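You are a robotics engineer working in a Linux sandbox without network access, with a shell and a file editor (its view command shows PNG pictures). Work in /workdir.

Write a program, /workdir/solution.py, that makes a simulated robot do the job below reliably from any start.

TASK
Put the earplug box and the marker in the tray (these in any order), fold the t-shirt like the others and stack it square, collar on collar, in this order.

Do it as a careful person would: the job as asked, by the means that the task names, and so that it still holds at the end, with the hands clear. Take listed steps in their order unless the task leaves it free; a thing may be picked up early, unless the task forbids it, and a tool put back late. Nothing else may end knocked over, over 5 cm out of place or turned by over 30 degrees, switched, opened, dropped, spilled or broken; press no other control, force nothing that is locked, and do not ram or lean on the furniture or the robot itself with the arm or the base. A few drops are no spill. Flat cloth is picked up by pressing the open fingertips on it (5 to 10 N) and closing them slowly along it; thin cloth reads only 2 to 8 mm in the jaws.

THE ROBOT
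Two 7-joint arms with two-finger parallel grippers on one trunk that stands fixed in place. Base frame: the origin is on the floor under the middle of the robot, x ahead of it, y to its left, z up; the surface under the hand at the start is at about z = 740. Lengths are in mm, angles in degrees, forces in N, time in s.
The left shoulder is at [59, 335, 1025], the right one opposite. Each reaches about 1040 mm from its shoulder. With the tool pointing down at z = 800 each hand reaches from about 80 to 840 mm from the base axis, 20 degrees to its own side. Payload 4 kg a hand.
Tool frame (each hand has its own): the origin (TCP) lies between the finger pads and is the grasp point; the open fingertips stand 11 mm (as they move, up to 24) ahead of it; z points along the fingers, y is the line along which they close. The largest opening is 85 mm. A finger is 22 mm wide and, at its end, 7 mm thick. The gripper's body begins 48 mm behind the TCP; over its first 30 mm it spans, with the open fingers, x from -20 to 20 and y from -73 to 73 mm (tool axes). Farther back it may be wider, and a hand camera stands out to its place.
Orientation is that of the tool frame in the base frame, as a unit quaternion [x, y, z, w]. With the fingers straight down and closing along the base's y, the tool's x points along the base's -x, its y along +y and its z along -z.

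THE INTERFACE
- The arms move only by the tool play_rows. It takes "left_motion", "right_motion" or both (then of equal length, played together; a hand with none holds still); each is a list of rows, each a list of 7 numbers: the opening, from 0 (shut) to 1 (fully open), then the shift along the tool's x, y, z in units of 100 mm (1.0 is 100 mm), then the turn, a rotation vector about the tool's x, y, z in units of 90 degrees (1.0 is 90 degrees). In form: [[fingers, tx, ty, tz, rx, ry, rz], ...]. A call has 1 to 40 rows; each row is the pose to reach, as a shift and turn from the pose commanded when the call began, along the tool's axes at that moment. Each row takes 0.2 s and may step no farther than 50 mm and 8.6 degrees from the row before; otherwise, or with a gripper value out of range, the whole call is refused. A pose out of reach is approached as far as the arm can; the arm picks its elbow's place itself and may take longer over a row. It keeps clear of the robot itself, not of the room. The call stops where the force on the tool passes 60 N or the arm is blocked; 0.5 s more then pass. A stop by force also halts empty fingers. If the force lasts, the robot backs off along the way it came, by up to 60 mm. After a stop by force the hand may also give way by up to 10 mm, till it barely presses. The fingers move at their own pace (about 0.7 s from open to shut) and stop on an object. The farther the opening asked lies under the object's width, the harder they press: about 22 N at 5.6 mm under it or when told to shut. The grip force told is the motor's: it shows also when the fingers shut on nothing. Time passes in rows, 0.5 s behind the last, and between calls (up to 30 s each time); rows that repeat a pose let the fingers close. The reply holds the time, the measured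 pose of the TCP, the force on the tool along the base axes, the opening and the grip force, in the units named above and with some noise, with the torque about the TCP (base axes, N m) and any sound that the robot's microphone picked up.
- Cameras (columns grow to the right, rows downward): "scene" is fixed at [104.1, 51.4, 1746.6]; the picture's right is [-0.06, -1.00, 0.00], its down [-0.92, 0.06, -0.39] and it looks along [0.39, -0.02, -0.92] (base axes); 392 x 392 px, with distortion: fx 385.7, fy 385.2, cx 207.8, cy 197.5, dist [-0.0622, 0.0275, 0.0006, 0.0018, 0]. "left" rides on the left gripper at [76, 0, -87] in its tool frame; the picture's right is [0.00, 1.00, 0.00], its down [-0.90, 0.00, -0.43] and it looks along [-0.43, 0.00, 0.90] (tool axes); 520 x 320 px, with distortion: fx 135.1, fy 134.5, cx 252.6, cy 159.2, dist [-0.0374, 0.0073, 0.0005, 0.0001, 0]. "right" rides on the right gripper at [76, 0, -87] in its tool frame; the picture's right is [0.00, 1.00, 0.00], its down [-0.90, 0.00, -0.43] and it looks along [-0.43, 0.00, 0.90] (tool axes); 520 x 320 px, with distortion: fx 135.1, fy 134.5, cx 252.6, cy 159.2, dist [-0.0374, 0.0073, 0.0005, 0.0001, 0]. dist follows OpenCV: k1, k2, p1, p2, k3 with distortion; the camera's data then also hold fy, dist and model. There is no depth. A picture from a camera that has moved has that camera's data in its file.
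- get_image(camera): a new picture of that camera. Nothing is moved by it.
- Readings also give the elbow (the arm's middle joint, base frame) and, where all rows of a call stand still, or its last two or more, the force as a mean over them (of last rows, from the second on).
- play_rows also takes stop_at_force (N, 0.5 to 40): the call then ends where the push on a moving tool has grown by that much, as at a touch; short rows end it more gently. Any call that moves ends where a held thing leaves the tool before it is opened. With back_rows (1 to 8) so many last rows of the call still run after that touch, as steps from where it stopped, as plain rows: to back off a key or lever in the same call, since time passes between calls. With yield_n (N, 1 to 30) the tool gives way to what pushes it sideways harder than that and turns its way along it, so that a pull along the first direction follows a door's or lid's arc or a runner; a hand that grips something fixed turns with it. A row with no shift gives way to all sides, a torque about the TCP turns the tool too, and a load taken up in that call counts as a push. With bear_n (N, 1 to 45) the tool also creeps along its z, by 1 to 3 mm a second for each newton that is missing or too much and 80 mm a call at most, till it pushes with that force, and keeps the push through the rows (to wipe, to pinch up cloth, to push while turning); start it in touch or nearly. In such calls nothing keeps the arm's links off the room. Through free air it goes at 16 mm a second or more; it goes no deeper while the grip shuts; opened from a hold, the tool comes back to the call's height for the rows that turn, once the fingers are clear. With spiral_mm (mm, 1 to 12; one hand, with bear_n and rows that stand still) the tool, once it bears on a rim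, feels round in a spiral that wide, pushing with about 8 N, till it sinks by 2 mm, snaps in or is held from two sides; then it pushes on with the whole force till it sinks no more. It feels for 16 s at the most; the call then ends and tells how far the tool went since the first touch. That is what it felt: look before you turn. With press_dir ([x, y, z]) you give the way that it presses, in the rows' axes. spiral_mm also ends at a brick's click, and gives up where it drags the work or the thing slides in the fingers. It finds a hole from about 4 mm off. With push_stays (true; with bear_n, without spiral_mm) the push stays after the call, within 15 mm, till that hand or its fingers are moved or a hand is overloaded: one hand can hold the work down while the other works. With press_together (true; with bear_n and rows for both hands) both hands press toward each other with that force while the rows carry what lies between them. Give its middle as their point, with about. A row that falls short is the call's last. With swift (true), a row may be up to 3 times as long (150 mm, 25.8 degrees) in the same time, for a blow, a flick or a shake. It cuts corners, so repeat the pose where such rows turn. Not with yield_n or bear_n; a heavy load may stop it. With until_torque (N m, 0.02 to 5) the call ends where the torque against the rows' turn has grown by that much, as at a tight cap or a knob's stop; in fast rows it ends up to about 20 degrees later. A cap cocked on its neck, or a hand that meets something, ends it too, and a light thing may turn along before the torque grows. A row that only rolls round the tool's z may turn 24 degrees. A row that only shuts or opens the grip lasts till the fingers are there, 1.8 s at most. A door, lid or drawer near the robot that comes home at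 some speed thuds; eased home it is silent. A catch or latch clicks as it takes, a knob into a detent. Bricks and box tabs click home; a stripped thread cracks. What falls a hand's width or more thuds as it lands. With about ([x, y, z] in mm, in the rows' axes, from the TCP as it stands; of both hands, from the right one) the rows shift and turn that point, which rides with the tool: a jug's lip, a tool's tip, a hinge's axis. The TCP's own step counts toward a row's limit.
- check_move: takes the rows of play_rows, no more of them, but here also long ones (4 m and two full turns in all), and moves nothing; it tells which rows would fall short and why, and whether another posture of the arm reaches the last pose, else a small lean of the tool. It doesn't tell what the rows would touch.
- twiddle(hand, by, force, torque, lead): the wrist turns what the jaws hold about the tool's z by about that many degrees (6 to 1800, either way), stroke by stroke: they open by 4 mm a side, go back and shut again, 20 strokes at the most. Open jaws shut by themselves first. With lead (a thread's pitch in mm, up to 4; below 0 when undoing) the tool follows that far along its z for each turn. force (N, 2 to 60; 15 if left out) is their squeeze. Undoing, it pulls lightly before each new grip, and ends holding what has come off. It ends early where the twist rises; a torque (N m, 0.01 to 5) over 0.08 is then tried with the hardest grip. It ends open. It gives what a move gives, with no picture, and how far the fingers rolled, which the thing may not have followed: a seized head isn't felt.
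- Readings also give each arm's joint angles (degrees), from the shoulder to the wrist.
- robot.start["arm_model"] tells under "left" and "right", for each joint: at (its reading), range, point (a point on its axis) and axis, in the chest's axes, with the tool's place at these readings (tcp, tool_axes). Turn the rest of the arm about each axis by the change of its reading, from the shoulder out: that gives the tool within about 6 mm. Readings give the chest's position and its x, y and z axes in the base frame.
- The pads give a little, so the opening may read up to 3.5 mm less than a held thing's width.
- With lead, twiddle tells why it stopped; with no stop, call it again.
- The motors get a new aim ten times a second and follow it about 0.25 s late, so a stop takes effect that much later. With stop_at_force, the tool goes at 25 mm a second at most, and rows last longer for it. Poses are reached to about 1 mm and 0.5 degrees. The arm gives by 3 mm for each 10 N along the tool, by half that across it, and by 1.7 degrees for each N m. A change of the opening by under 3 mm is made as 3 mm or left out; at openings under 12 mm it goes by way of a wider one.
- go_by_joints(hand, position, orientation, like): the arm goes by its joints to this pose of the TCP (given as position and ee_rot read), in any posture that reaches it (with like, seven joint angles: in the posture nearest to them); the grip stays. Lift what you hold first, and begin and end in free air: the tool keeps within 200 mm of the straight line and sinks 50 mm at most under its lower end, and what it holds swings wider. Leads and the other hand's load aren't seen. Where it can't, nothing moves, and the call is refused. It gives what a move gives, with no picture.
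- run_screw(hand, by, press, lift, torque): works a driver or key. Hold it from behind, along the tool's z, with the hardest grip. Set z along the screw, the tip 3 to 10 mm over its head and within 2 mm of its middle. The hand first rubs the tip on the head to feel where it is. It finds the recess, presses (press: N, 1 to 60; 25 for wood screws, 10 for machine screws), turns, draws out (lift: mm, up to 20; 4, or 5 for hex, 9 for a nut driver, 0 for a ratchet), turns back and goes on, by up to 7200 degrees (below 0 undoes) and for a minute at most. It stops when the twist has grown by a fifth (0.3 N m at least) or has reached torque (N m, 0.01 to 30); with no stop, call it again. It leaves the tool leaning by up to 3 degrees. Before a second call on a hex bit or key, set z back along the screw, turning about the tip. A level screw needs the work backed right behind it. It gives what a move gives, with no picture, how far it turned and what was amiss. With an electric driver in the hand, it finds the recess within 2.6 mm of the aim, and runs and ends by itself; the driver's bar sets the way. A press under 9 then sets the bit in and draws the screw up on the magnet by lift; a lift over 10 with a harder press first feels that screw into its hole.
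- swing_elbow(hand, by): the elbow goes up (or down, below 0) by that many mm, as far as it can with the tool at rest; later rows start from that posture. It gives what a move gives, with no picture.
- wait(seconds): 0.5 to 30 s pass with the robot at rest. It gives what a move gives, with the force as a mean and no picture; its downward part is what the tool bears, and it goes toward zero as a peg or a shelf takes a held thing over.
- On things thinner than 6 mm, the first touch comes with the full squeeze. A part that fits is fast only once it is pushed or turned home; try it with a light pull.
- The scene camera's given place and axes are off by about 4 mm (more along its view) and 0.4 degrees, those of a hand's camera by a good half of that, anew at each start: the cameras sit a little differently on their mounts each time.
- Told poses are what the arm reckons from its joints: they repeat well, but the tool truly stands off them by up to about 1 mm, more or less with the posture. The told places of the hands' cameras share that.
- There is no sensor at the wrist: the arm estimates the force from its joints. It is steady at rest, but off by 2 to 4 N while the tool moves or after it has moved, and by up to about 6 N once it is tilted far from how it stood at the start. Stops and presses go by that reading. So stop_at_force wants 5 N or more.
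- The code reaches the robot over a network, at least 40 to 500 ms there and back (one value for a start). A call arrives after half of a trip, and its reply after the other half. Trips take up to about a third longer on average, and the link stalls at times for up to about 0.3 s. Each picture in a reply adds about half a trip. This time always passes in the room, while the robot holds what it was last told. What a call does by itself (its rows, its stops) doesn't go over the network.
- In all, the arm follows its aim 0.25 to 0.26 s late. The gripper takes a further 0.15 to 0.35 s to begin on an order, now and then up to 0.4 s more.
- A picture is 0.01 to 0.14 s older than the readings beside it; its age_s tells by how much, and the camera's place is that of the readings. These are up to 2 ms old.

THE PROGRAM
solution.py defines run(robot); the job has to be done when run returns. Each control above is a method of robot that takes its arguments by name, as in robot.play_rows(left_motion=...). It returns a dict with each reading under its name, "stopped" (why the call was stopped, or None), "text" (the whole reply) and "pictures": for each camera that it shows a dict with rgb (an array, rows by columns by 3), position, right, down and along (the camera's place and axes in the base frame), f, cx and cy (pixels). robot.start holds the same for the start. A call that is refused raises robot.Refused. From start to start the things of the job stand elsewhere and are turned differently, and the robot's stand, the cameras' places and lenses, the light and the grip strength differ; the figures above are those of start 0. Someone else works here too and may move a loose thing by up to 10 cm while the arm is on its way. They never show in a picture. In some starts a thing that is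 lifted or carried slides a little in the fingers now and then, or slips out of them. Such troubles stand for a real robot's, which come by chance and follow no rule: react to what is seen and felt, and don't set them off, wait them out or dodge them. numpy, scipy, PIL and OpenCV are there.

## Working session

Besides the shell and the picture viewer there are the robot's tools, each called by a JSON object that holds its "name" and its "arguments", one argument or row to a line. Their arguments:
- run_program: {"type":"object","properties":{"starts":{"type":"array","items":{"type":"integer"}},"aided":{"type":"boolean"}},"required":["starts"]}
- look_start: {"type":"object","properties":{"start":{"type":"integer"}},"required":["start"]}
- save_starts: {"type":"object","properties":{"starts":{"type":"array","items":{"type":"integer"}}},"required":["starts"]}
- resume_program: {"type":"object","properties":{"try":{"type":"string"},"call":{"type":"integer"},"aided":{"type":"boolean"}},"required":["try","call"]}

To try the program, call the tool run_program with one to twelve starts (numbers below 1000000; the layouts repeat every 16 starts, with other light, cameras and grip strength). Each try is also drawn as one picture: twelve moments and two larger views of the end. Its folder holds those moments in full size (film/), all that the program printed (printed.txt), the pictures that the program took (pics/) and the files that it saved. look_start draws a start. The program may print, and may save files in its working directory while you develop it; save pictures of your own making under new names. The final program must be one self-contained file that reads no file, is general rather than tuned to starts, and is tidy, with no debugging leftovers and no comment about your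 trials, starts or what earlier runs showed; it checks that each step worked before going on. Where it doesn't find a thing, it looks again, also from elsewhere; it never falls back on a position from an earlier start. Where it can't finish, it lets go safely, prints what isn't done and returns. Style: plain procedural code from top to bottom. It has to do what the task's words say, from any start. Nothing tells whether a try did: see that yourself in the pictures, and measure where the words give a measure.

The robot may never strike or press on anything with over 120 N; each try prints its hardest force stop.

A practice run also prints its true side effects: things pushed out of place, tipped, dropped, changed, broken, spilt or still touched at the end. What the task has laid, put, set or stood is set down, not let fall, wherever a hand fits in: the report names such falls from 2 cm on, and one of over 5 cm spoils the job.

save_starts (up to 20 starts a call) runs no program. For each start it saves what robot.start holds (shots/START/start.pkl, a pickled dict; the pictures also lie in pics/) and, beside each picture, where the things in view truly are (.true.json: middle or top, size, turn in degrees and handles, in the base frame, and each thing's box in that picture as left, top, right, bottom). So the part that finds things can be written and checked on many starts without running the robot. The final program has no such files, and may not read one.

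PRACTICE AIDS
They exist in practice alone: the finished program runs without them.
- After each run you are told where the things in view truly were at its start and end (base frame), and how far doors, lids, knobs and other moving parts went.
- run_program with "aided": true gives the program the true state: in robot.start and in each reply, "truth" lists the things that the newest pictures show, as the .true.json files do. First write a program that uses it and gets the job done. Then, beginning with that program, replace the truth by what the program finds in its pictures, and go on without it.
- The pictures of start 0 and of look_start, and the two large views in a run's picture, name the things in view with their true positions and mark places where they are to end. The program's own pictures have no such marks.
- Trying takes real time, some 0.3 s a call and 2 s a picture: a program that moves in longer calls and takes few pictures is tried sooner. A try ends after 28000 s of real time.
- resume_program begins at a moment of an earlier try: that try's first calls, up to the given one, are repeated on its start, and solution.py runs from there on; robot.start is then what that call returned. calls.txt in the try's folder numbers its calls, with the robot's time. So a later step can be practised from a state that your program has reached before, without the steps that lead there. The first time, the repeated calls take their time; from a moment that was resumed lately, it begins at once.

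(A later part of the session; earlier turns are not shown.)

```bash
cd /workdir; cat dev/lib2.py dev/folds2.py dev/half2.py
```

```text
import time
import numpy as np
import cv2
from scipy.spatial.transform import Rotation as Rot

HANDS = ("left", "right")
SHOULDER = {"left": np.array([59.0, 335.0, 1025.0]), "right": np.array([59.0, -335.0, 1025.0])}
TIP = 23.0
WRIST = 309.5 + TIP
TABLE = 740.0
S = {}


def log(*a):
    with open("log.txt", "a") as f:
        print(*a, file=f)


def unit(deg):
    return np.array([np.cos(np.radians(deg)), np.sin(np.radians(deg))])


def heading(vec):
    return float(np.degrees(np.arctan2(vec[1], vec[0])))


def wrap(deg, centre=0.0, period=360.0):
    return (deg - centre + period / 2) % period - period / 2 + centre


# A hand's state is [x, y, z of the fingertips, heading of the camera side, lean x, lean y, opening in mm].
def state(xy, z, head, lean=(0.0, 0.0), opening=0.0):
    return np.array([xy[0], xy[1], z, head, lean[0], lean[1], opening], float)


def rotation(s):
    swing = Rot.from_rotvec(np.radians([s[5], -s[4], 0.0]))
    return swing * Rot.from_euler("z", s[3], degrees=True) * Rot.from_quat([1, 0, 0, 0])


def now(hand):
    r = S["last"]
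    rot = Rot.from_quat(r[hand + "_ee_rot"])
    z = rot.apply([0, 0, 1])
    lean = z[:2] / max(np.hypot(*z[:2]), 1e-9) * np.degrees(np.arccos(np.clip(-z[2], -1, 1)))
    x = (Rot.from_rotvec(np.radians([lean[1], -lean[0], 0.0])).inv() * rot).apply([1, 0, 0])
    tip = np.array(r[hand + "_position"]) + TIP * z
    return state(tip, tip[2], wrap(heading(x), -50 if hand == "left" else 50), lean, S["opening"][hand])


def lean_for(hand, xy, z, toward=None, least=0.0, span=705.0):
    way = unit(heading(np.array(xy) - SHOULDER[hand][:2]) if toward is None else toward)
    best = None
    for tilt in np.arange(least, 75.0, 1.0):
        t = np.radians(tilt)
        wrist = np.r_[np.array(xy) - WRIST * np.sin(t) * way, z + WRIST * np.cos(t)]
        d = np.linalg.norm(wrist - SHOULDER[hand])
        if best is None or d < best[0]:
            best = (d, tilt)
        if d <= span:
            break
    return best[1] * way


def in_reach(hand, s):
    s = np.array(s, float)
    out = unit(heading(s[:2] - SHOULDER[hand][:2]))
    while np.linalg.norm(s[4:6]) < 80:
        z = rotation(s).apply([0, 0, 1])
        arm = s[:3] - WRIST * z - SHOULDER[hand]
        d = np.linalg.norm(arm)
        if d <= 724:
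            arm = arm / d
            down = arm[2] * arm - [0, 0, 1]
            c = min(1.0, (314.4 ** 2 + d * d - 420.8 ** 2) / (2 * 314.4 * d))
            forearm = c * arm + np.sqrt(1 - c * c) * down / np.linalg.norm(down)
            if forearm @ z > np.cos(np.radians(102)):
                break
        s[4:6] += 0.5 * out
    return s


def play(paths, **options):
    n = max(len(p) for p in paths.values())
    paths = {h: list(p) + [p[-1]] * (n - len(p)) for h, p in paths.items()}
    if "bear_n" not in options:
        paths = {h: [in_reach(h, s) for s in p] for h, p in line(paths, 47.0, 8.2).items()}
    if "bear_n" not in options:
        paths = line(paths, 47.0, 8.2)
        n = len(next(iter(paths.values())))
    for i in range(0, n, 40):
        motions = {}
        for h, p in paths.items():
            back = Rot.from_quat(S["last"][h + "_ee_rot"]).inv()
            rows = []
            for s in p[i:i + 40]:
                rot = rotation(s)
                shift = back.apply(s[:3] - TIP * rot.apply([0, 0, 1]) - S["last"][h + "_position"])
                rows.append([float(np.clip(s[6] / 85, 0, 1)), *(shift / 100).tolist(), *((back * rot).as_rotvec() / (np.pi / 2)).tolist()])
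            motions[h + "_motion"] = rows
            S["opening"][h] = p[i:i + 40][-1][6]
        t = time.time()
        r = S["last"] = S["robot"].play_rows(**motions, **options)
        S["calls"] += 1
        log("#%d t=%.1f real %.0f n=%d" % (S["calls"], r["time_s"], time.time() - t, len(rows)), r["stopped"] or "", *["| %s %s e%s F%s w%.1f" % (h[0], np.round(now(h)[:6]).astype(int).tolist(), np.round(now(h)[:3] - paths[h][i:i+40][-1][:3]).astype(int).tolist(), np.round(r[h + "_wrist_force"]).astype(int).tolist(), r[h + "_gripper_width"]) for h in paths])
        for ln in r["text"].split("\n"):
            if not ln.startswith(("time_s", "left_", "right_", "chest", "left joints", "right joints", "stopped", "truth")) and ln.strip(): log("     !!", ln[:300], r["left_joint angles"], r["right_joint angles"])
        if r["stopped"] or "out of reach" in r["text"]:
            S["trouble"] = S.get("trouble", 0) + 1
            break
    return r


def line(ways, step=45.0, turn=8.0):
    cur = {h: now(h) for h in ways}
    out = {h: [] for h in ways}
    for k in range(max(len(w) for w in ways.values())):
        nxt = {h: np.array(w[min(k, len(w) - 1)], float) for h, w in ways.items()}
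        n = 1
        for h in ways:
            d = nxt[h] - cur[h]
            angle = np.hypot(abs(d[3]), np.linalg.norm(d[4:6])) + 0.3 * min(abs(d[3]), np.linalg.norm(d[4:6]))
            n = max(n, int(np.ceil(np.linalg.norm(d[:3]) / step)), int(np.ceil(angle / turn)))
        for h in ways:
            out[h] += [cur[h] + (nxt[h] - cur[h]) * i / n for i in range(1, n + 1)]
        cur = nxt
    return out


def move(ways, step=45.0, turn=8.0, **options):
    return play(line(ways, step, turn), **options)


def changed(s, dxy=(0, 0), dz=0.0, z=None, opening=None):
    s = np.array(s, float)
    s[:2] += dxy
    s[2] = s[2] + dz if z is None else z
    s[6] = s[6] if opening is None else opening
    return s


def snap(*cams, name=None):
    out = []
    for c in cams:
        r = S["robot"].get_image(camera=c)
        if name:
            import json
            p = r["pictures"][c]
            cv2.imwrite(name + "_" + c + ".png", p["rgb"][:, :, ::-1])
            json.dump({**{k: (v.tolist() if isinstance(v, np.ndarray) else v) for k, v in p.items() if k != "rgb"}, "joints": {h: S["last"][h + "_joint angles"] for h in HANDS}, "opening": S["opening"]}, open(name + "_" + c + ".json", "w"))
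        S["calls"] += 1
        out.append(r["pictures"][c])
        for t in r.get("truth", []):
            S["truth"][t["name"] if t["name"] != "folded red t-shirt" or t["centre"][2] > 760 else "lower"] = t
    t = S["truth"].get("red t-shirt")
    if t: log("#%d   %s" % (S["calls"], name), np.round(t["corners"])[:, :2].astype(int).tolist(), "top", t["top_z"], "open", t["lies_open"], "neck", t["neck"])
    return out


def begin(robot):
    S.update(robot=robot, last=robot.start, calls=0, truth={t["name"]: t for t in robot.start.get("truth", [])})
    S["opening"] = {h: robot.start[h + "_gripper_width"] if robot.start[h + "_grasp_force"] < 5 else 0.0 for h in HANDS}
    log("wall clock", time.time())


def touch_z(s, thick=2.0):
    return TABLE + thick + 11 * np.sin(np.radians(np.linalg.norm(s[4:6])))


def pinch(grips, force=7.0, rows=7):
    """grips: hand -> (state with open fingers just over the cloth, shift of the middle while they shut)"""
    paths = {}
    for h, (s, shift) in grips.items():
        s = changed(now(h), opening=s[6])
        paths[h] = [s] * 2 + [changed(s, np.array(shift) * f, opening=s[6] * (1 - f)) for f in np.r_[np.linspace(0, 1, rows + 1)[1:], 1, 1]]
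    return play(paths, bear_n=force)


FP = {0: [507.5, 194.4, 1018.4], 1: [418.2, 191.4, 1077.8], 2: [463.4, 284.4, 1056.9], 3: [489.1, 239.2, 1020.0], 4: [499.2, 213.5, 979.1], 5: [486.7, 242.1, 1009.6], 6: [417.5, 192.4, 1076.2], 7: [498.9, 215.7, 1012.5], 8: [510.0, 184.9, 1021.7], 9: [489.4, 235.5, 1055.1], 10: [491.9, 231.4, 1038.4], 11: [487.7, 240.2, 1016.9], 12: [514.5, 174.1, 1026.9], 13: [525.5, 286.3, 985.8], 14: [512.9, 180.0, 976.9], 15: [480.6, 253.1, 1015.5]}

def which(robot):
    return min(FP, key=lambda i: np.linalg.norm(np.array(FP[i]) - robot.start["left_position"]))

def small_things():
    T = S["truth"]
    tray = T["tray"]; c = np.array(tray["centre"][:2]); along = wrap(tray["yaw"] + 90, 0, 180)
    for name, off, opening, grip_head, width in (("earplug box", 23, 75, T["earplug box"]["yaw"] + 90, 55), ("marker", -22, 40, T["marker"]["yaw"], 18)):
        xy = np.array(T[name]["centre"][:2])
        head = wrap(grip_head, -120, 180)
        s = state(xy, 743, head, opening=opening)
        move({"left": [changed(s, z=850), changed(s, z=790), s]})
        play({"left": [changed(s, opening=0)]})
        h2 = wrap(along + (90 if width == 55 else 0), -120, 180)
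        e = state(c + off * unit(along + 90), 749, h2)
        move({"left": [changed(s, z=790, opening=0), changed(e, z=790), e]}, step=30)
        play({"left": [changed(e, opening=width + 10)]})
        move({"left": [changed(e, z=850, opening=width + 10)]})



def fold_arc(s, e, height, n, power=1.5):
    out = []
    for f in np.linspace(0, 1, n + 1)[1:]:
        phi = np.pi * f
        r = (abs(np.cos(phi)) ** power + abs(np.sin(phi)) ** power) ** (-1 / power)
        p = s + (e - s) * (1 - r * np.cos(phi)) / 2
        p[2] += height * r * np.sin(phi)
        out.append(p)
    return out


def take(grips, **kw):
    move({h: [changed(s, dz=90), changed(s, dz=25), s] for h, (s, _) in grips.items()})
    return pinch(grips, **kw)


def release(ends, way, opening=24, stroke=40):
    ends = {h: changed(e, opening=opening) for h, e in ends.items()}
    play({h: [e] for h, e in ends.items()})
    move({h: [changed(e, way[h] * stroke), changed(e, way[h] * (stroke + 10), dz=40), changed(e, way[h] * (stroke + 10), dz=100)] for h, e in ends.items()}, step=25)


def side_fold(o, axis, side, P, drag=0.0, half=140.0):
    u, v = unit(axis), unit(axis + 90) * side
    at = lambda a, b: o + a * u + b * v
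    far_hand, hem_hand = HANDS if side > 0 else HANDS[::-1]
    cuff = np.array([131.0, 83.0]) / 155.08
    normal = np.array([-cuff[1], cuff[0]])
    inset = 28; opening = inset + 5
    g2 = np.array([526.0, 385.0]) - P["cuff"] * cuff - inset * normal
    g = g2 + opening / 2 * normal
    head = axis + side * 32.4
    far = state(at(*g), 0, head, lean_for(far_hand, at(*g), 750, head), opening)
    far[2] = touch_z(far) + 2
    inset = P["inset"]; opening = inset + P["out"]
    h2 = np.array([P["hem_u"], 249 - inset]); h1 = h2 + [0, opening / 2]
    hem = state(at(*h1), 0, axis, lean_for(hem_hand, at(*h1), 750, axis, span=726), opening)
    hem[2] = touch_z(hem) + 2
    starts = {far_hand: state(at(*g2), far[2], far[3], far[4:6]), hem_hand: state(at(*h2), hem[2], hem[3], hem[4:6])}
    if side > 0:
        take({far_hand: (far, at(*g2) - at(*g)), hem_hand: (hem, at(*h2) - at(*h1))}, rows=6)
    else:
        take({hem_hand: (hem, at(*h2) - at(*h1))}, rows=6)
        starts[hem_hand] = state(at(*h2) - 4 * v, 760, axis, 30 * v)
        move({hem_hand: [changed(now(hem_hand), z=756), starts[hem_hand]]})
        move({far_hand: [changed(far, z=900)]})
        take({far_hand: (far, at(*g2) - at(*g))}, rows=6)
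    paths = {}
    for h, (a, b) in ((far_hand, g2), (hem_hand, h2)):
        L = b - half
        s = starts[h]
        land = at(a + (P["fwd"] if drag else 0), half - L + (P["hem_in"] if h == hem_hand else P["cuff_in"]) + drag)
        e = state(land, TABLE + 12, axis, (P["back"] if side > 0 else 30) * v) if h == hem_hand else state(land, TABLE + 20, axis - side * 32, lean_for(h, land, 760))
        pre = []
        if drag:
            end = changed(s, (drag - 15) * v + P["fwd"] * u, z=TABLE + 55)
            end[4:6] = s[4:6] * 0.7
            for f in np.linspace(0, 1, 11)[1:]:
                p = s + (end - s) * f; p[2] = s[2] + (end[2] - s[2]) * min(1, 2.5 * f)
                pre.append(p)
            s = changed(end, 15 * v, z=s[2])
        arc = fold_arc(s, e, 0.8 * L, 20)
        if drag:
            for i, p in enumerate(arc[:9]):
                p[2] = max(p[2], TABLE + 55)
            arc = arc[2:]
        paths[h] = pre + arc
    play(paths)
    release({h: p[-1] for h, p in paths.items()}, {hem_hand: -v, far_hand: -(v * normal[1] - u * normal[0])})


def survey(xy, name, axis=9):
    xy = np.array(xy) - 10 * unit(axis + 90)
    move({"left": [changed(now("left"), z=max(860, now("left")[2])), state((400, 280), 930, -20, (0, 0), 85)], "right": [changed(now("right"), z=900)]})
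    move({"right": [state(xy, 1010, axis + 90, lean_for("right", xy, 1010, axis), 85)]})
    snap("right", name=name)



def half_fold(o, axis, P):
    u, v = unit(axis), unit(axis + 90)
    c = np.array(S["truth"]["red t-shirt"]["corners"])[:, :2]
    c = c[np.argsort((c - o) @ u)[:2]]
    c = c[np.argsort(-(c - o) @ v)]
    inset = P["inset2"]; opening = inset + P["out2"]
    G = {}
    for h, p, sg in zip(HANDS, c, (1, -1)):
        p = p - min(0, (p - o) @ u) * u
        G[h] = state(p - sg * P["side2"] * v + (inset - opening / 2) * u, TABLE + 8, axis - 90, (0, 0), opening)
    take({h: (s, opening / 2 * u) for h, s in G.items()}, rows=6)
    ways = {}
    for (h, s), sg in zip(G.items(), (1, -1)):
        s = G[h] = changed(s, opening / 2 * u + sg * P["spread"] * v, opening=0)
        s[4:6] = -8 * sg * v
        ways[h] = [changed(s, -20 * u, dz=60), changed(s, -60 * u, dz=200), changed(s, -100 * u, dz=280)]
    move(ways, step=35)
    snap("right", name="pulled")
    neck = np.array(S["truth"]["red t-shirt"]["neck"][:2])
    side = (neck - (G["left"][:2] + G["right"][:2]) / 2) @ v
    for h, s in G.items():
        d = (neck - s[:2]) @ u - P["short"] - inset
        e = changed(s, d * u + side * v, z=TABLE + 20)
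        e[4:6] *= 0.5
        ways[h] = [changed(e, -300 * u, z=TABLE + 280), changed(e, -170 * u, z=TABLE + 210), changed(e, -60 * u, z=TABLE + 100), changed(e, -15 * u, z=TABLE + 45), e]
    move(ways, step=35)
    release({h: w[-1] for h, w in ways.items()}, {h: u for h in HANDS})


def packet(axis):
    c = np.array(S["truth"]["red t-shirt"]["corners"])[:, :2]
    u, v = unit(axis), unit(axis + 90)
    c = c[np.argsort(c @ u)]
    near, far = c[:2][np.argsort(-c[:2] @ v)], c[2:][np.argsort(-c[2:] @ v)]
    return near[0], near[1], far[0], far[1]


def pile():
    t = S["truth"]["folded red t-shirt"]
    pa = t["yaw"] + 90
    return np.array(t["centre"][:2]), pa, unit(pa), unit(pa + 90)


def edge_grip(edge, inward, head, lean=(0, 0), inset=42, out=8, floor=TABLE):
    s = state(edge + (inset - out) / 2 * inward, 0, head, np.array(lean) + 7 * inward, inset + out)
    s[2] = touch_z(s, 6) + 6 + floor - TABLE
    return s, (inset + out) / 2 * inward
```

```bash
cd /workdir; cat dev/e6.py; cat dev/p_head.py dev/p_see.py dev/t1.py
```

```text
def pile_look(name, pc, pa):
    xy = pc + 20 * unit(pa + 90) - 20 * unit(pa)
    move({"right": [changed(now("right"), z=900), state(xy, 1000, pa + 90, (0, 0), 85)]})
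    snap("right", name=name)
    log(name, {k: (t["centre"], t["yaw"]) for k, t in S["truth"].items() if k in ("lower", "folded red t-shirt")})


def slide(c0, h0, c1, h1, side):
    """side -1: the right hand pushes on the pile's right side; +1: on its left side"""
    d = c1 - c0
    mid = (h0 + h1) / 2
    off = np.clip(-143 * (d @ unit(mid)) / abs(d @ unit(mid + 90)), -50, 50)
    way = []
    for f in np.linspace(0, 1, int(np.linalg.norm(d) / 15) + 2):
        c, h = c0 + d * f, h0 + (h1 - h0) * f
        xy = c + side * 150 * unit(h + 90) + off * unit(h)
        lean = lean_for("right", xy, 745, h - 90, least=0 if side < 0 else 12, span=715)
        t = np.radians(np.linalg.norm(lean))
        xy = xy + (side * 11 / np.cos(t) - 7 * side - (35 * np.tan(t) if side < 0 else 0)) * unit(h + 90)
        way.append(state(xy, 747 + 11 * np.sin(t) - 12 * np.cos(t), h + side * 90, lean, 85))
    back = side * 30 * unit(h0 + 90)
    move({"right": [changed(now("right"), z=900), changed(way[0], back, z=880), changed(way[0], back)]})
    play({"right": [changed(way[0], back / 2)] + way})
    back = side * 25 * unit(h1 + 90)
    move({"right": [changed(way[-1], back), changed(way[-1], back, z=880)]})


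def turn_over(corners, pc, pa, P, dry=0):
    nl, nr, fl, fr = corners
    ax = heading(fr - nr)
    u, v = unit(ax), unit(ax + 90)
    pu, pv = unit(pa), unit(pa + 90)
    W = (nl + fl - nr - fr) @ v / 2
    near, far = P["hands"]
    bite = P["bite"]
    spots = {near: nr + P["nu"] * u, far: fr - P["fu"] * u}
    G = {h: edge_grip(p, v, ax, (0, 0), bite, floor=TABLE + dry) for h, p in spots.items()}
    G = {h: (in_reach(h, s), sh) for h, (s, sh) in G.items()}
    move({"left": [changed(G["left"][0], 120 * v, z=830)], "right": [changed(G["right"][0], z=880)]})
    move({h: [changed(s, dz=45), s] for h, (s, _) in G.items()})
    if not dry:
        pinch(G, rows=7, force=8)
        snap("left", "right", name="pinchp")
    L = W - bite
    top = 779
    stages = {}
    for h, (s, sh) in G.items():
        s = changed(s, sh + (3 if h == far else -3) * u, opening=0); s[4:6] -= 7 * v
        along = (s[:2] - nr) @ u - 182

        def at(across, z, tilt):
            xy = pc + along * pu + across * pv
            toward = heading(xy - SHOULDER[h][:2]) if h == far else pa - 80
            return state(xy, z, pa, tilt[h == "right"] * unit(toward))
        a = changed(s, 15 * v, dz=60)
        b = changed(s, 60 * v, z=TABLE + L * 0.8)
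        c = changed(s, 40 * v, z=top + L + 15)
        T = P["tilts"]
        for p, f in ((a, 0.25), (b, 0.75), (c, 1.0)):
            p[4:6] = f * T[0][h == "right"] * unit(pa - 80 if h == "left" else heading(p[:2] - SHOULDER[h][:2]))
        x0 = -143 - P["over"]
        x1 = 143 - bite
        stages[h] = [[a, b, c], [at(x0, top + L + 15, T[1]), at(x0, top + L - P["dip"], T[1])],
                     [at(x0 + 50, top + L - P["dip"] - 15, T[1]), at((x0 + x1) / 2, top + L / 2 + P["bow"], T[2]), at(x1 - P["pull"], top + 35, T[3]), at(x1, top + 20, T[3])]]
    for k, name in enumerate(("hang", "beside", "heldp")):
        move({h: w[k] for h, w in stages.items()}, step=P["step"])
        if dry:
            log(name, S["last"]["left_elbow"], S["last"]["right_elbow"], S["last"]["left_joint angles"], S["last"]["right_joint angles"])
        else:
            snap(near, far, name=name)
    release({h: w[-1][-1] for h, w in stages.items()}, {h: pv for h in HANDS}, 28, 50)
    move({"left": [changed(now("left"), 250 * pv), state((400, 280), 930, -20, (0, 0), 85)]})


NEAR_LEFT = dict(hands=("left", "right"), drag=200, cu=230, tilts=((70, 15), (78, 25), (55, 15), (30, 5)))
FAR_LEFT = dict(hands=("right", "left"), drag=255, cu=195, tilts=((35, 10), (70, 10), (45, 5), (20, 0)))
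BASE = dict(inset=33, out=4, cuff=45, hem_u=20, back=0, fwd=8, out2=2, inset2=36, side2=24, spread=4, hem_in=18, cuff_in=0, short=35, bite=42, nu=30, fu=55, over=35, dip=25, bow=15, pull=35, step=30, **NEAR_LEFT)
VARIANTS = {1: {}, 3: FAR_LEFT, 4: dict(over=10, dip=0, bow=25), 5: {**FAR_LEFT, "over": 10, "dip": 0, "bow": 25}, 7: dict(over=55, pull=55, spread=0), 8: {**FAR_LEFT, "bite": 35, "inset2": 30},
            9: dict(bite=35, inset2=30, side2=40), 10: dict(bite=50, nu=50, fu=70), 12: {**FAR_LEFT, "nu": 50, "fu": 70, "side2": 40, "spread": 0}}
DRY = 0


def run(robot):
    try:
        main(robot)
    except Exception:
        import traceback
        log(traceback.format_exc())
        print("crash")


def main(robot):
    begin(robot)
    P = {**BASE, **VARIANTS[which(robot)]}
    log(P)
    c = np.array(S["truth"]["red t-shirt"]["own_corners"])[:, :2]
    o = (c[0] + c[1]) / 2
    axis = heading(c[1] - c[0]) - 90
    u, v = unit(axis), unit(axis + 90)
    if DRY:
        move({"left": [state((400, 280), 930, -20, (0, 0), 85)], "right": [state((550, -70), 1010, 99, (0, 0), 85)]})
        r = P["drag"] - 13 - 141
        turn_over([o + a * u + b * v for a in (55, 400) for b in (r + 283, r)], o + P["cu"] * u + (r - 30 - 143) * v, axis, P, dry=15)
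        return
    small_things()
    move({"right": [state((520, -480), 1030, 130, (0, 0), 85), state((560, -560), 1030, 90, (10, -10), 85)]})
    snap("right", name="pile")
    pc0, pa0, _, _ = pile()
    move({"right": [state((400, -200), 900, 9, (0, 0), 85)], "left": [state((600, 200), 900, 20, (0, 0), 85)]})
    side_fold(o, axis, 1, P, drag=P["drag"])
    survey(o + 350 * u + (P["drag"] - 70) * v, "f1")
    c = np.array(S["truth"]["red t-shirt"]["own_corners"])[:, :2]
    axis2 = heading(c[3] - c[0]) + np.degrees(np.arctan2(362 - 249, 549))
    o2 = c[0] + 249 * unit(axis2 + 90)
    log("frame", axis, axis2, o, o2, (o2 - o) @ unit(axis), (o2 - o) @ unit(axis + 90))
    move({"right": [state((620, -620), 920, -20, (15, -10), 85)], "left": [state((380, -50), 880, 0, (0, 0), 85)]})
    side_fold(o2, axis2, -1, P)
    survey(o2 + 350 * unit(axis2), "f2")
    half_fold(o2, axis2, P)
    survey(o2 + 250 * unit(axis2), "f3")
    corners = packet(axis2)
    r = min((p - o) @ v for p in corners)
    pc1 = o + P["cu"] * u + (r - 30 - 143) * v
    move({"right": [state(pc0, 950, 0, (0, 0), 85)]})
    slide(pc0, pa0, pc1, axis, -1)
    move({"right": [state(pc1 - 100 * v, 950, 0, (0, 0), 85)]})
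    pile_look("near", pc1, axis)
    log("wanted", pc1, axis)
    pc, pa, _, _ = pile()
    turn_over(corners, pc, pa, P)
    pile_look("laid", pc, pa)
    slide(pc, pa, pc0, pa0, 1)
    pile_look("end", pc0, pa0)
    log("wanted", pc0, pa0, "wall clock", time.time())
"""Puts the earplug box and the marker in the tray, then folds the t-shirt and stacks it on the pile.

Lengths are in mm and angles in degrees, in the base frame. In a garment's own frame, u runs from the hem
to the collar and v to the left.
"""
import cv2
import numpy as np
from scipy.optimize import minimize
from scipy.spatial.transform import Rotation as Rot

HANDS = ("left", "right")
SHOULDER = {"left": np.array([59.0, 335.0, 1025.0]), "right": np.array([59.0, -335.0, 1025.0])}
UPPER_ARM, FOREARM = 420.8, 314.4
TIP = 23.0  # shut fingertips ahead of the TCP
WRIST = 309.5 + TIP  # wrist centre behind the shut fingertips
TABLE = 740.0

HEM, CUFF_LOW, CUFF_TOP, NECK = 249.0, np.array([395.0, 302.0]), np.array([526.0, 385.0]), 700.0
SHIRT_SIDE = [(0, HEM), (420, HEM), CUFF_LOW, CUFF_TOP, (645, 210), (NECK, 75), (680, 30)]
FOLDED_SIDE = [(0, 141), (673, 141), (NECK, 75), (680, 30)]
PILE_LENGTH, PILE_WIDTH, PILE_TOP = 364.0, 282.0, TABLE + 39


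def rectangle(length, width):
    return np.array([(-1, -1), (1, -1), (1, 1), (-1, 1)]) * (length / 2, width / 2)


def garment(left, right):
    return np.array([(a, -b) for a, b in right] + [(a, b) for a, b in left[::-1]], float)


# name: colour, outline, lowest and highest z of the outline, angle after which it looks the same
MODELS = {
    "earplug box": ("pink", rectangle(55, 40), TABLE, TABLE + 22, 180),
    "marker": ("bright", rectangle(120, 15), TABLE + 7, TABLE + 11, 180),
    "tray": ("blue", rectangle(160, 110), TABLE + 26, TABLE + 30, 180),
    "pile": ("red", rectangle(PILE_LENGTH, PILE_WIDTH), TABLE + 10, PILE_TOP - 8, 180),
    "flat shirt": ("red", garment(SHIRT_SIDE, SHIRT_SIDE), TABLE + 2, TABLE + 2, 360),
    "shirt with one side folded": ("red", garment(FOLDED_SIDE, SHIRT_SIDE), TABLE + 3, TABLE + 3, 360),
    "shirt with both sides folded": ("red", garment(FOLDED_SIDE, FOLDED_SIDE), TABLE + 6, TABLE + 6, 360),
    "folded shirt": ("red", rectangle(PILE_LENGTH - 10, PILE_WIDTH), TABLE + 10, TABLE + 10, 180),
}
S = {}  # the robot, its last reply and the openings last asked for


class GiveUp(Exception):
    pass


def unit(angle):
    return np.array([np.cos(np.radians(angle)), np.sin(np.radians(angle))])


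def heading(vector):
    return float(np.degrees(np.arctan2(vector[1], vector[0])))


def wrap(angle, centre=0.0, period=360.0):
    return (angle - centre + period / 2) % period - period / 2 + centre


def place(pose, points):
    """Points given as (u, v) in the frame pose = (x, y, heading), in the base frame."""
    return np.asarray(pose[:2]) + np.asarray(points) @ np.array([unit(pose[2]), unit(pose[2] + 90)])


def local(pose, points):
    return (np.asarray(points) - pose[:2]) @ np.array([unit(pose[2]), unit(pose[2] + 90)]).T


# ---------------------------------------------------------------- seeing

def colours_at(picture, points, z):
    """The picture's colours at a grid of (x, y) points of height z, and which of these points it shows."""
    rays = np.dstack([points, np.full(points.shape[:2], z)]) - picture["position"]
    depth = rays @ picture["along"]
    x, y = rays @ picture["right"] / np.maximum(depth, 1), rays @ picture["down"] / np.maximum(depth, 1)
    k1, k2, p1, p2, k3 = picture["dist"]
    r2 = x * x + y * y
    gain = 1 + r2 * (k1 + r2 * (k2 + r2 * k3))
    column = picture["cx"] + picture["f"] * (x * gain + 2 * p1 * x * y + p2 * (r2 + 2 * x * x))
    row = picture["cy"] + picture["fy"] * (y * gain + p1 * (r2 + 2 * y * y) + 2 * p2 * x * y)
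    rows, columns = picture["rgb"].shape[:2]
    shown = (depth > 1) & (r2 < 6) & (column > 0) & (column < columns - 1) & (row > 0) & (row < rows - 1)
    aside, below = abs(column - picture["cx"]) - 0.56 * picture["opening"], row - picture["cy"]
    shown &= (below < 9 + 0.65 * np.maximum(aside - 24, 0)) | ((aside < -9) & (below < 75))  # the hand's own fingers
    image = cv2.GaussianBlur(picture["rgb"].astype(np.float32), (0, 0), 0.6)
    column, row = (np.where(shown, a, 0).astype(np.float32) for a in (column, row))
    return cv2.remap(image, column, row, cv2.INTER_LINEAR), shown


def likeness(rgb, colour, step):
    """From -1 (surely not this colour) to 1 (surely this colour)."""
    r, g, b = cv2.split(rgb)
    if colour == "red":
        margin = np.minimum(0.72 * r - g, 1.22 * g + 6 - b) / (0.1 * r + 3)
    elif colour == "pink":
        margin = np.minimum(0.84 * r - g, b - 1.19 * g) / (0.06 * r + 3)
    elif colour == "blue":
        margin = np.minimum(0.66 * b - r, 0.88 * b - g) / (0.1 * b + 3)
    else:
        around = cv2.medianBlur(g.astype(np.uint8), int(30 / step) * 2 + 1).astype(np.float32)
        margin = np.minimum(g - np.minimum(1.35 * around + 8, 225), np.minimum(g - 0.76 * r, 1.25 * r - b)) / 15
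    return np.clip(margin, -1, 1)


def top_view(picture, colour, z, centre, half, step):
    """A map of the likeness around centre, rows along y and columns along x; 0 where nothing is seen."""
    offsets = np.arange(-half, half, step)
    rgb, shown = colours_at(picture, np.dstack(np.meshgrid(offsets, offsets)) + centre, z)
    return likeness(rgb, colour, step) * shown, shown


def locate(picture, name, near, within):
    """The pose (x, y, heading) of the thing within that distance of near, or None."""
    colour, outline, low, high, period = MODELS[name]
    size = np.ptp(outline, axis=0).max()
    z, half, step = (low + high) / 2, within + size, 3.0 if colour == "red" else 1.5
    view, shown = top_view(picture, colour, z, near, half, step)
    corner, eye = np.asarray(near) - half, picture["position"]
    mask = np.zeros(view.shape, np.uint8)
    cv2.drawContours(mask, cv2.findContours((view > 0).astype(np.uint8), cv2.RETR_EXTERNAL, cv2.CHAIN_APPROX_NONE)[0], -1, 1, -1)
    view = np.where(cv2.erode(mask, np.ones((3, 3))) > 0, shown, view).astype(np.float32)
    sums = np.cumsum(view, axis=1) - view / 2

    def silhouette(pose):
        points = place(pose, outline)
        if high > low:
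            points = np.vstack([eye[:2] + (points - eye[:2]) * (eye[2] - z) / (eye[2] - level) for level in (low, high)])
            points = cv2.convexHull(points.astype(np.float32), clockwise=False)[:, 0]
        return (points - corner) / step

    def misfit(pose):
        a = silhouette(pose)
        sides = np.roll(a, -1, axis=0) - a
        samples = (a[:, None] + sides[:, None] * np.linspace(0.01, 0.99, 50)[:, None]).astype(np.float32)
        return -cv2.remap(sums, samples, None, cv2.INTER_LINEAR, borderMode=cv2.BORDER_REPLICATE).mean(axis=1) @ sides[:, 1]

    area = cv2.contourArea(outline.astype(np.float32)) / step ** 2
    _, labels, stats, middles = cv2.connectedComponentsWithStats(mask)
    best, best_match = None, 0.8 if colour == "red" else 0.62
    for k in range(1, len(stats)):
        middle = corner + middles[k] * step
        if not 0.35 * area < stats[k, cv2.CC_STAT_AREA] < 3 * area or np.linalg.norm(middle - near) > within:
            continue
        guesses = [np.r_[middle - place((0, 0, angle), outline.mean(axis=0)), angle] for angle in range(0, period, 10)]
        simplex = np.vstack([np.zeros(3), np.diag([size / 12, size / 12, 6])])
        fits = [minimize(misfit, g, method="Nelder-Mead", options=dict(initial_simplex=g + simplex, xatol=0.1, fatol=0.1)) for g in sorted(guesses, key=misfit)[:8]]
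        pose = min(fits, key=lambda fit: fit.fun).x
        drawn = cv2.fillPoly(np.zeros_like(mask), [np.round(silhouette(pose)).astype(np.int32)], 1) > 0
        about = cv2.dilate(drawn.astype(np.uint8), np.ones((21, 21))) > 0
        blob = (labels == k) & about
        match = (drawn & blob).sum() / max((drawn & shown | blob).sum(), 0.5 * drawn.sum(), 1)
        if match > best_match:
            best, best_match = np.r_[pose[:2], wrap(pose[2], 0, period)], match
    S["match"] = best_match
    return best


def edge(picture, pose, a, b, z=TABLE + 3, reach=30):
    """The cloth's edge near the line from a to b (in the frame pose, cloth on its left): its two ends, or None."""
    a, b = place(pose, [a, b])
    out = unit(heading(b - a) - 90)
    along, across = np.linspace(0, 1, 21), np.arange(-reach - 5.0, reach + 6.0)
    rgb, shown = colours_at(picture, a + along[:, None, None] * (b - a) + across[:, None] * out, z)
    red = likeness(rgb, "red", 1) * shown
    found = []
    for part, profile in zip(along, red):
        steps = [i for i in range(5, len(across) - 6) if (profile[i - 4:i + 1] > 0).all() and (profile[i + 1:i + 6] < 0).all()]
        if steps:
            i = min(steps, key=lambda i: abs(across[i]))
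            found.append((part, across[i] + profile[i] / (profile[i] - profile[i + 1])))
    if len(found) < 7:
        return None
    part, offset = np.array(found).T
    i, j = np.triu_indices(len(part), 3)
    slope = np.median((offset[j] - offset[i]) / (part[j] - part[i]))
    start = np.median(offset - slope * part)
    return np.array([a + start * out, b + (start + slope) * out])

import sys,glob,json,time,numpy as np
sys.path.insert(0,'/workdir/dev'); from vis import load
exec(open('/workdir/dev/p_head.py').read()+open('/workdir/dev/p_see.py').read())
def ld(r,n):
    p=load(f'{r}/{n}.png'); p['opening']=p['opening'][n.split('_')[-1]]; return p
def rep(k,v):
    bad=sum(x is None for x in v); v=np.array([x for x in v if x is not None]); print(k,'miss',bad,'mean',v.mean(0).round(1),'min',v.min(0).round(2),'max',v.max(0).round(1))
R={}
t0=time.time()
for r in sorted(glob.glob('/workdir/runs/011_*')):
    T=json.load(open(r+'/cuff_truth.json'))
    for pic,name,off in (('things_left','earplug box',0),('things_left','marker',0),('things_left','tray',90),('box_left','earplug box',0),('marker_left','marker',0),('tray_left','tray',90),('pile_right','pile',90),('shirtl_right','flat shirt',0),('shirtr_right','flat shirt',0)):
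        if name=='flat shirt':
            c=np.array(T['red t-shirt']['own_corners'])[:,:2]; true=np.r_[(c[0]+c[1])/2,heading(c[1]-c[0])-90]
        else:
            t=T[name if name!='pile' else 'folded red t-shirt']; true=np.r_[t['centre'][:2],t['yaw']+off]
        near,within=((480,100),400) if pic.startswith('things') else ((650,-250),400) if name=='flat shirt' else (true[:2]+20,120)
        p=locate(ld(r,pic),name,np.array(near,float),within)
        R.setdefault(pic+' '+name,[]).append(None if p is None else np.r_[p[:2]-true[:2],wrap(p[2]-true[2],0,MODELS[name][4]),S['match']])
    c=np.array(T['red t-shirt']['own_corners'])[:,:2]; true=np.r_[(c[0]+c[1])/2,heading(c[1]-c[0])-90]
    for pic,k,a,b in (('hem_right','side',(70,249),(5,249)),('hem_right','hem',(0,240),(0,160)),('cuff_left','cuff',CUFF_TOP-(6,4),CUFF_LOW+(20,12.7)),('cuff_left','top',(600,276),(532,376)),('shirtl_right','side',(370,249),(5,249))):
        e=edge(ld(r,pic),true,a,b); R.setdefault(pic+' '+k,[]).append(None if e is None else (local(true,e)-[a,b])@unit(heading(np.subtract(b,a))-90))
for k,v in R.items(): rep(k,v)
print(time.time()-t0)
```

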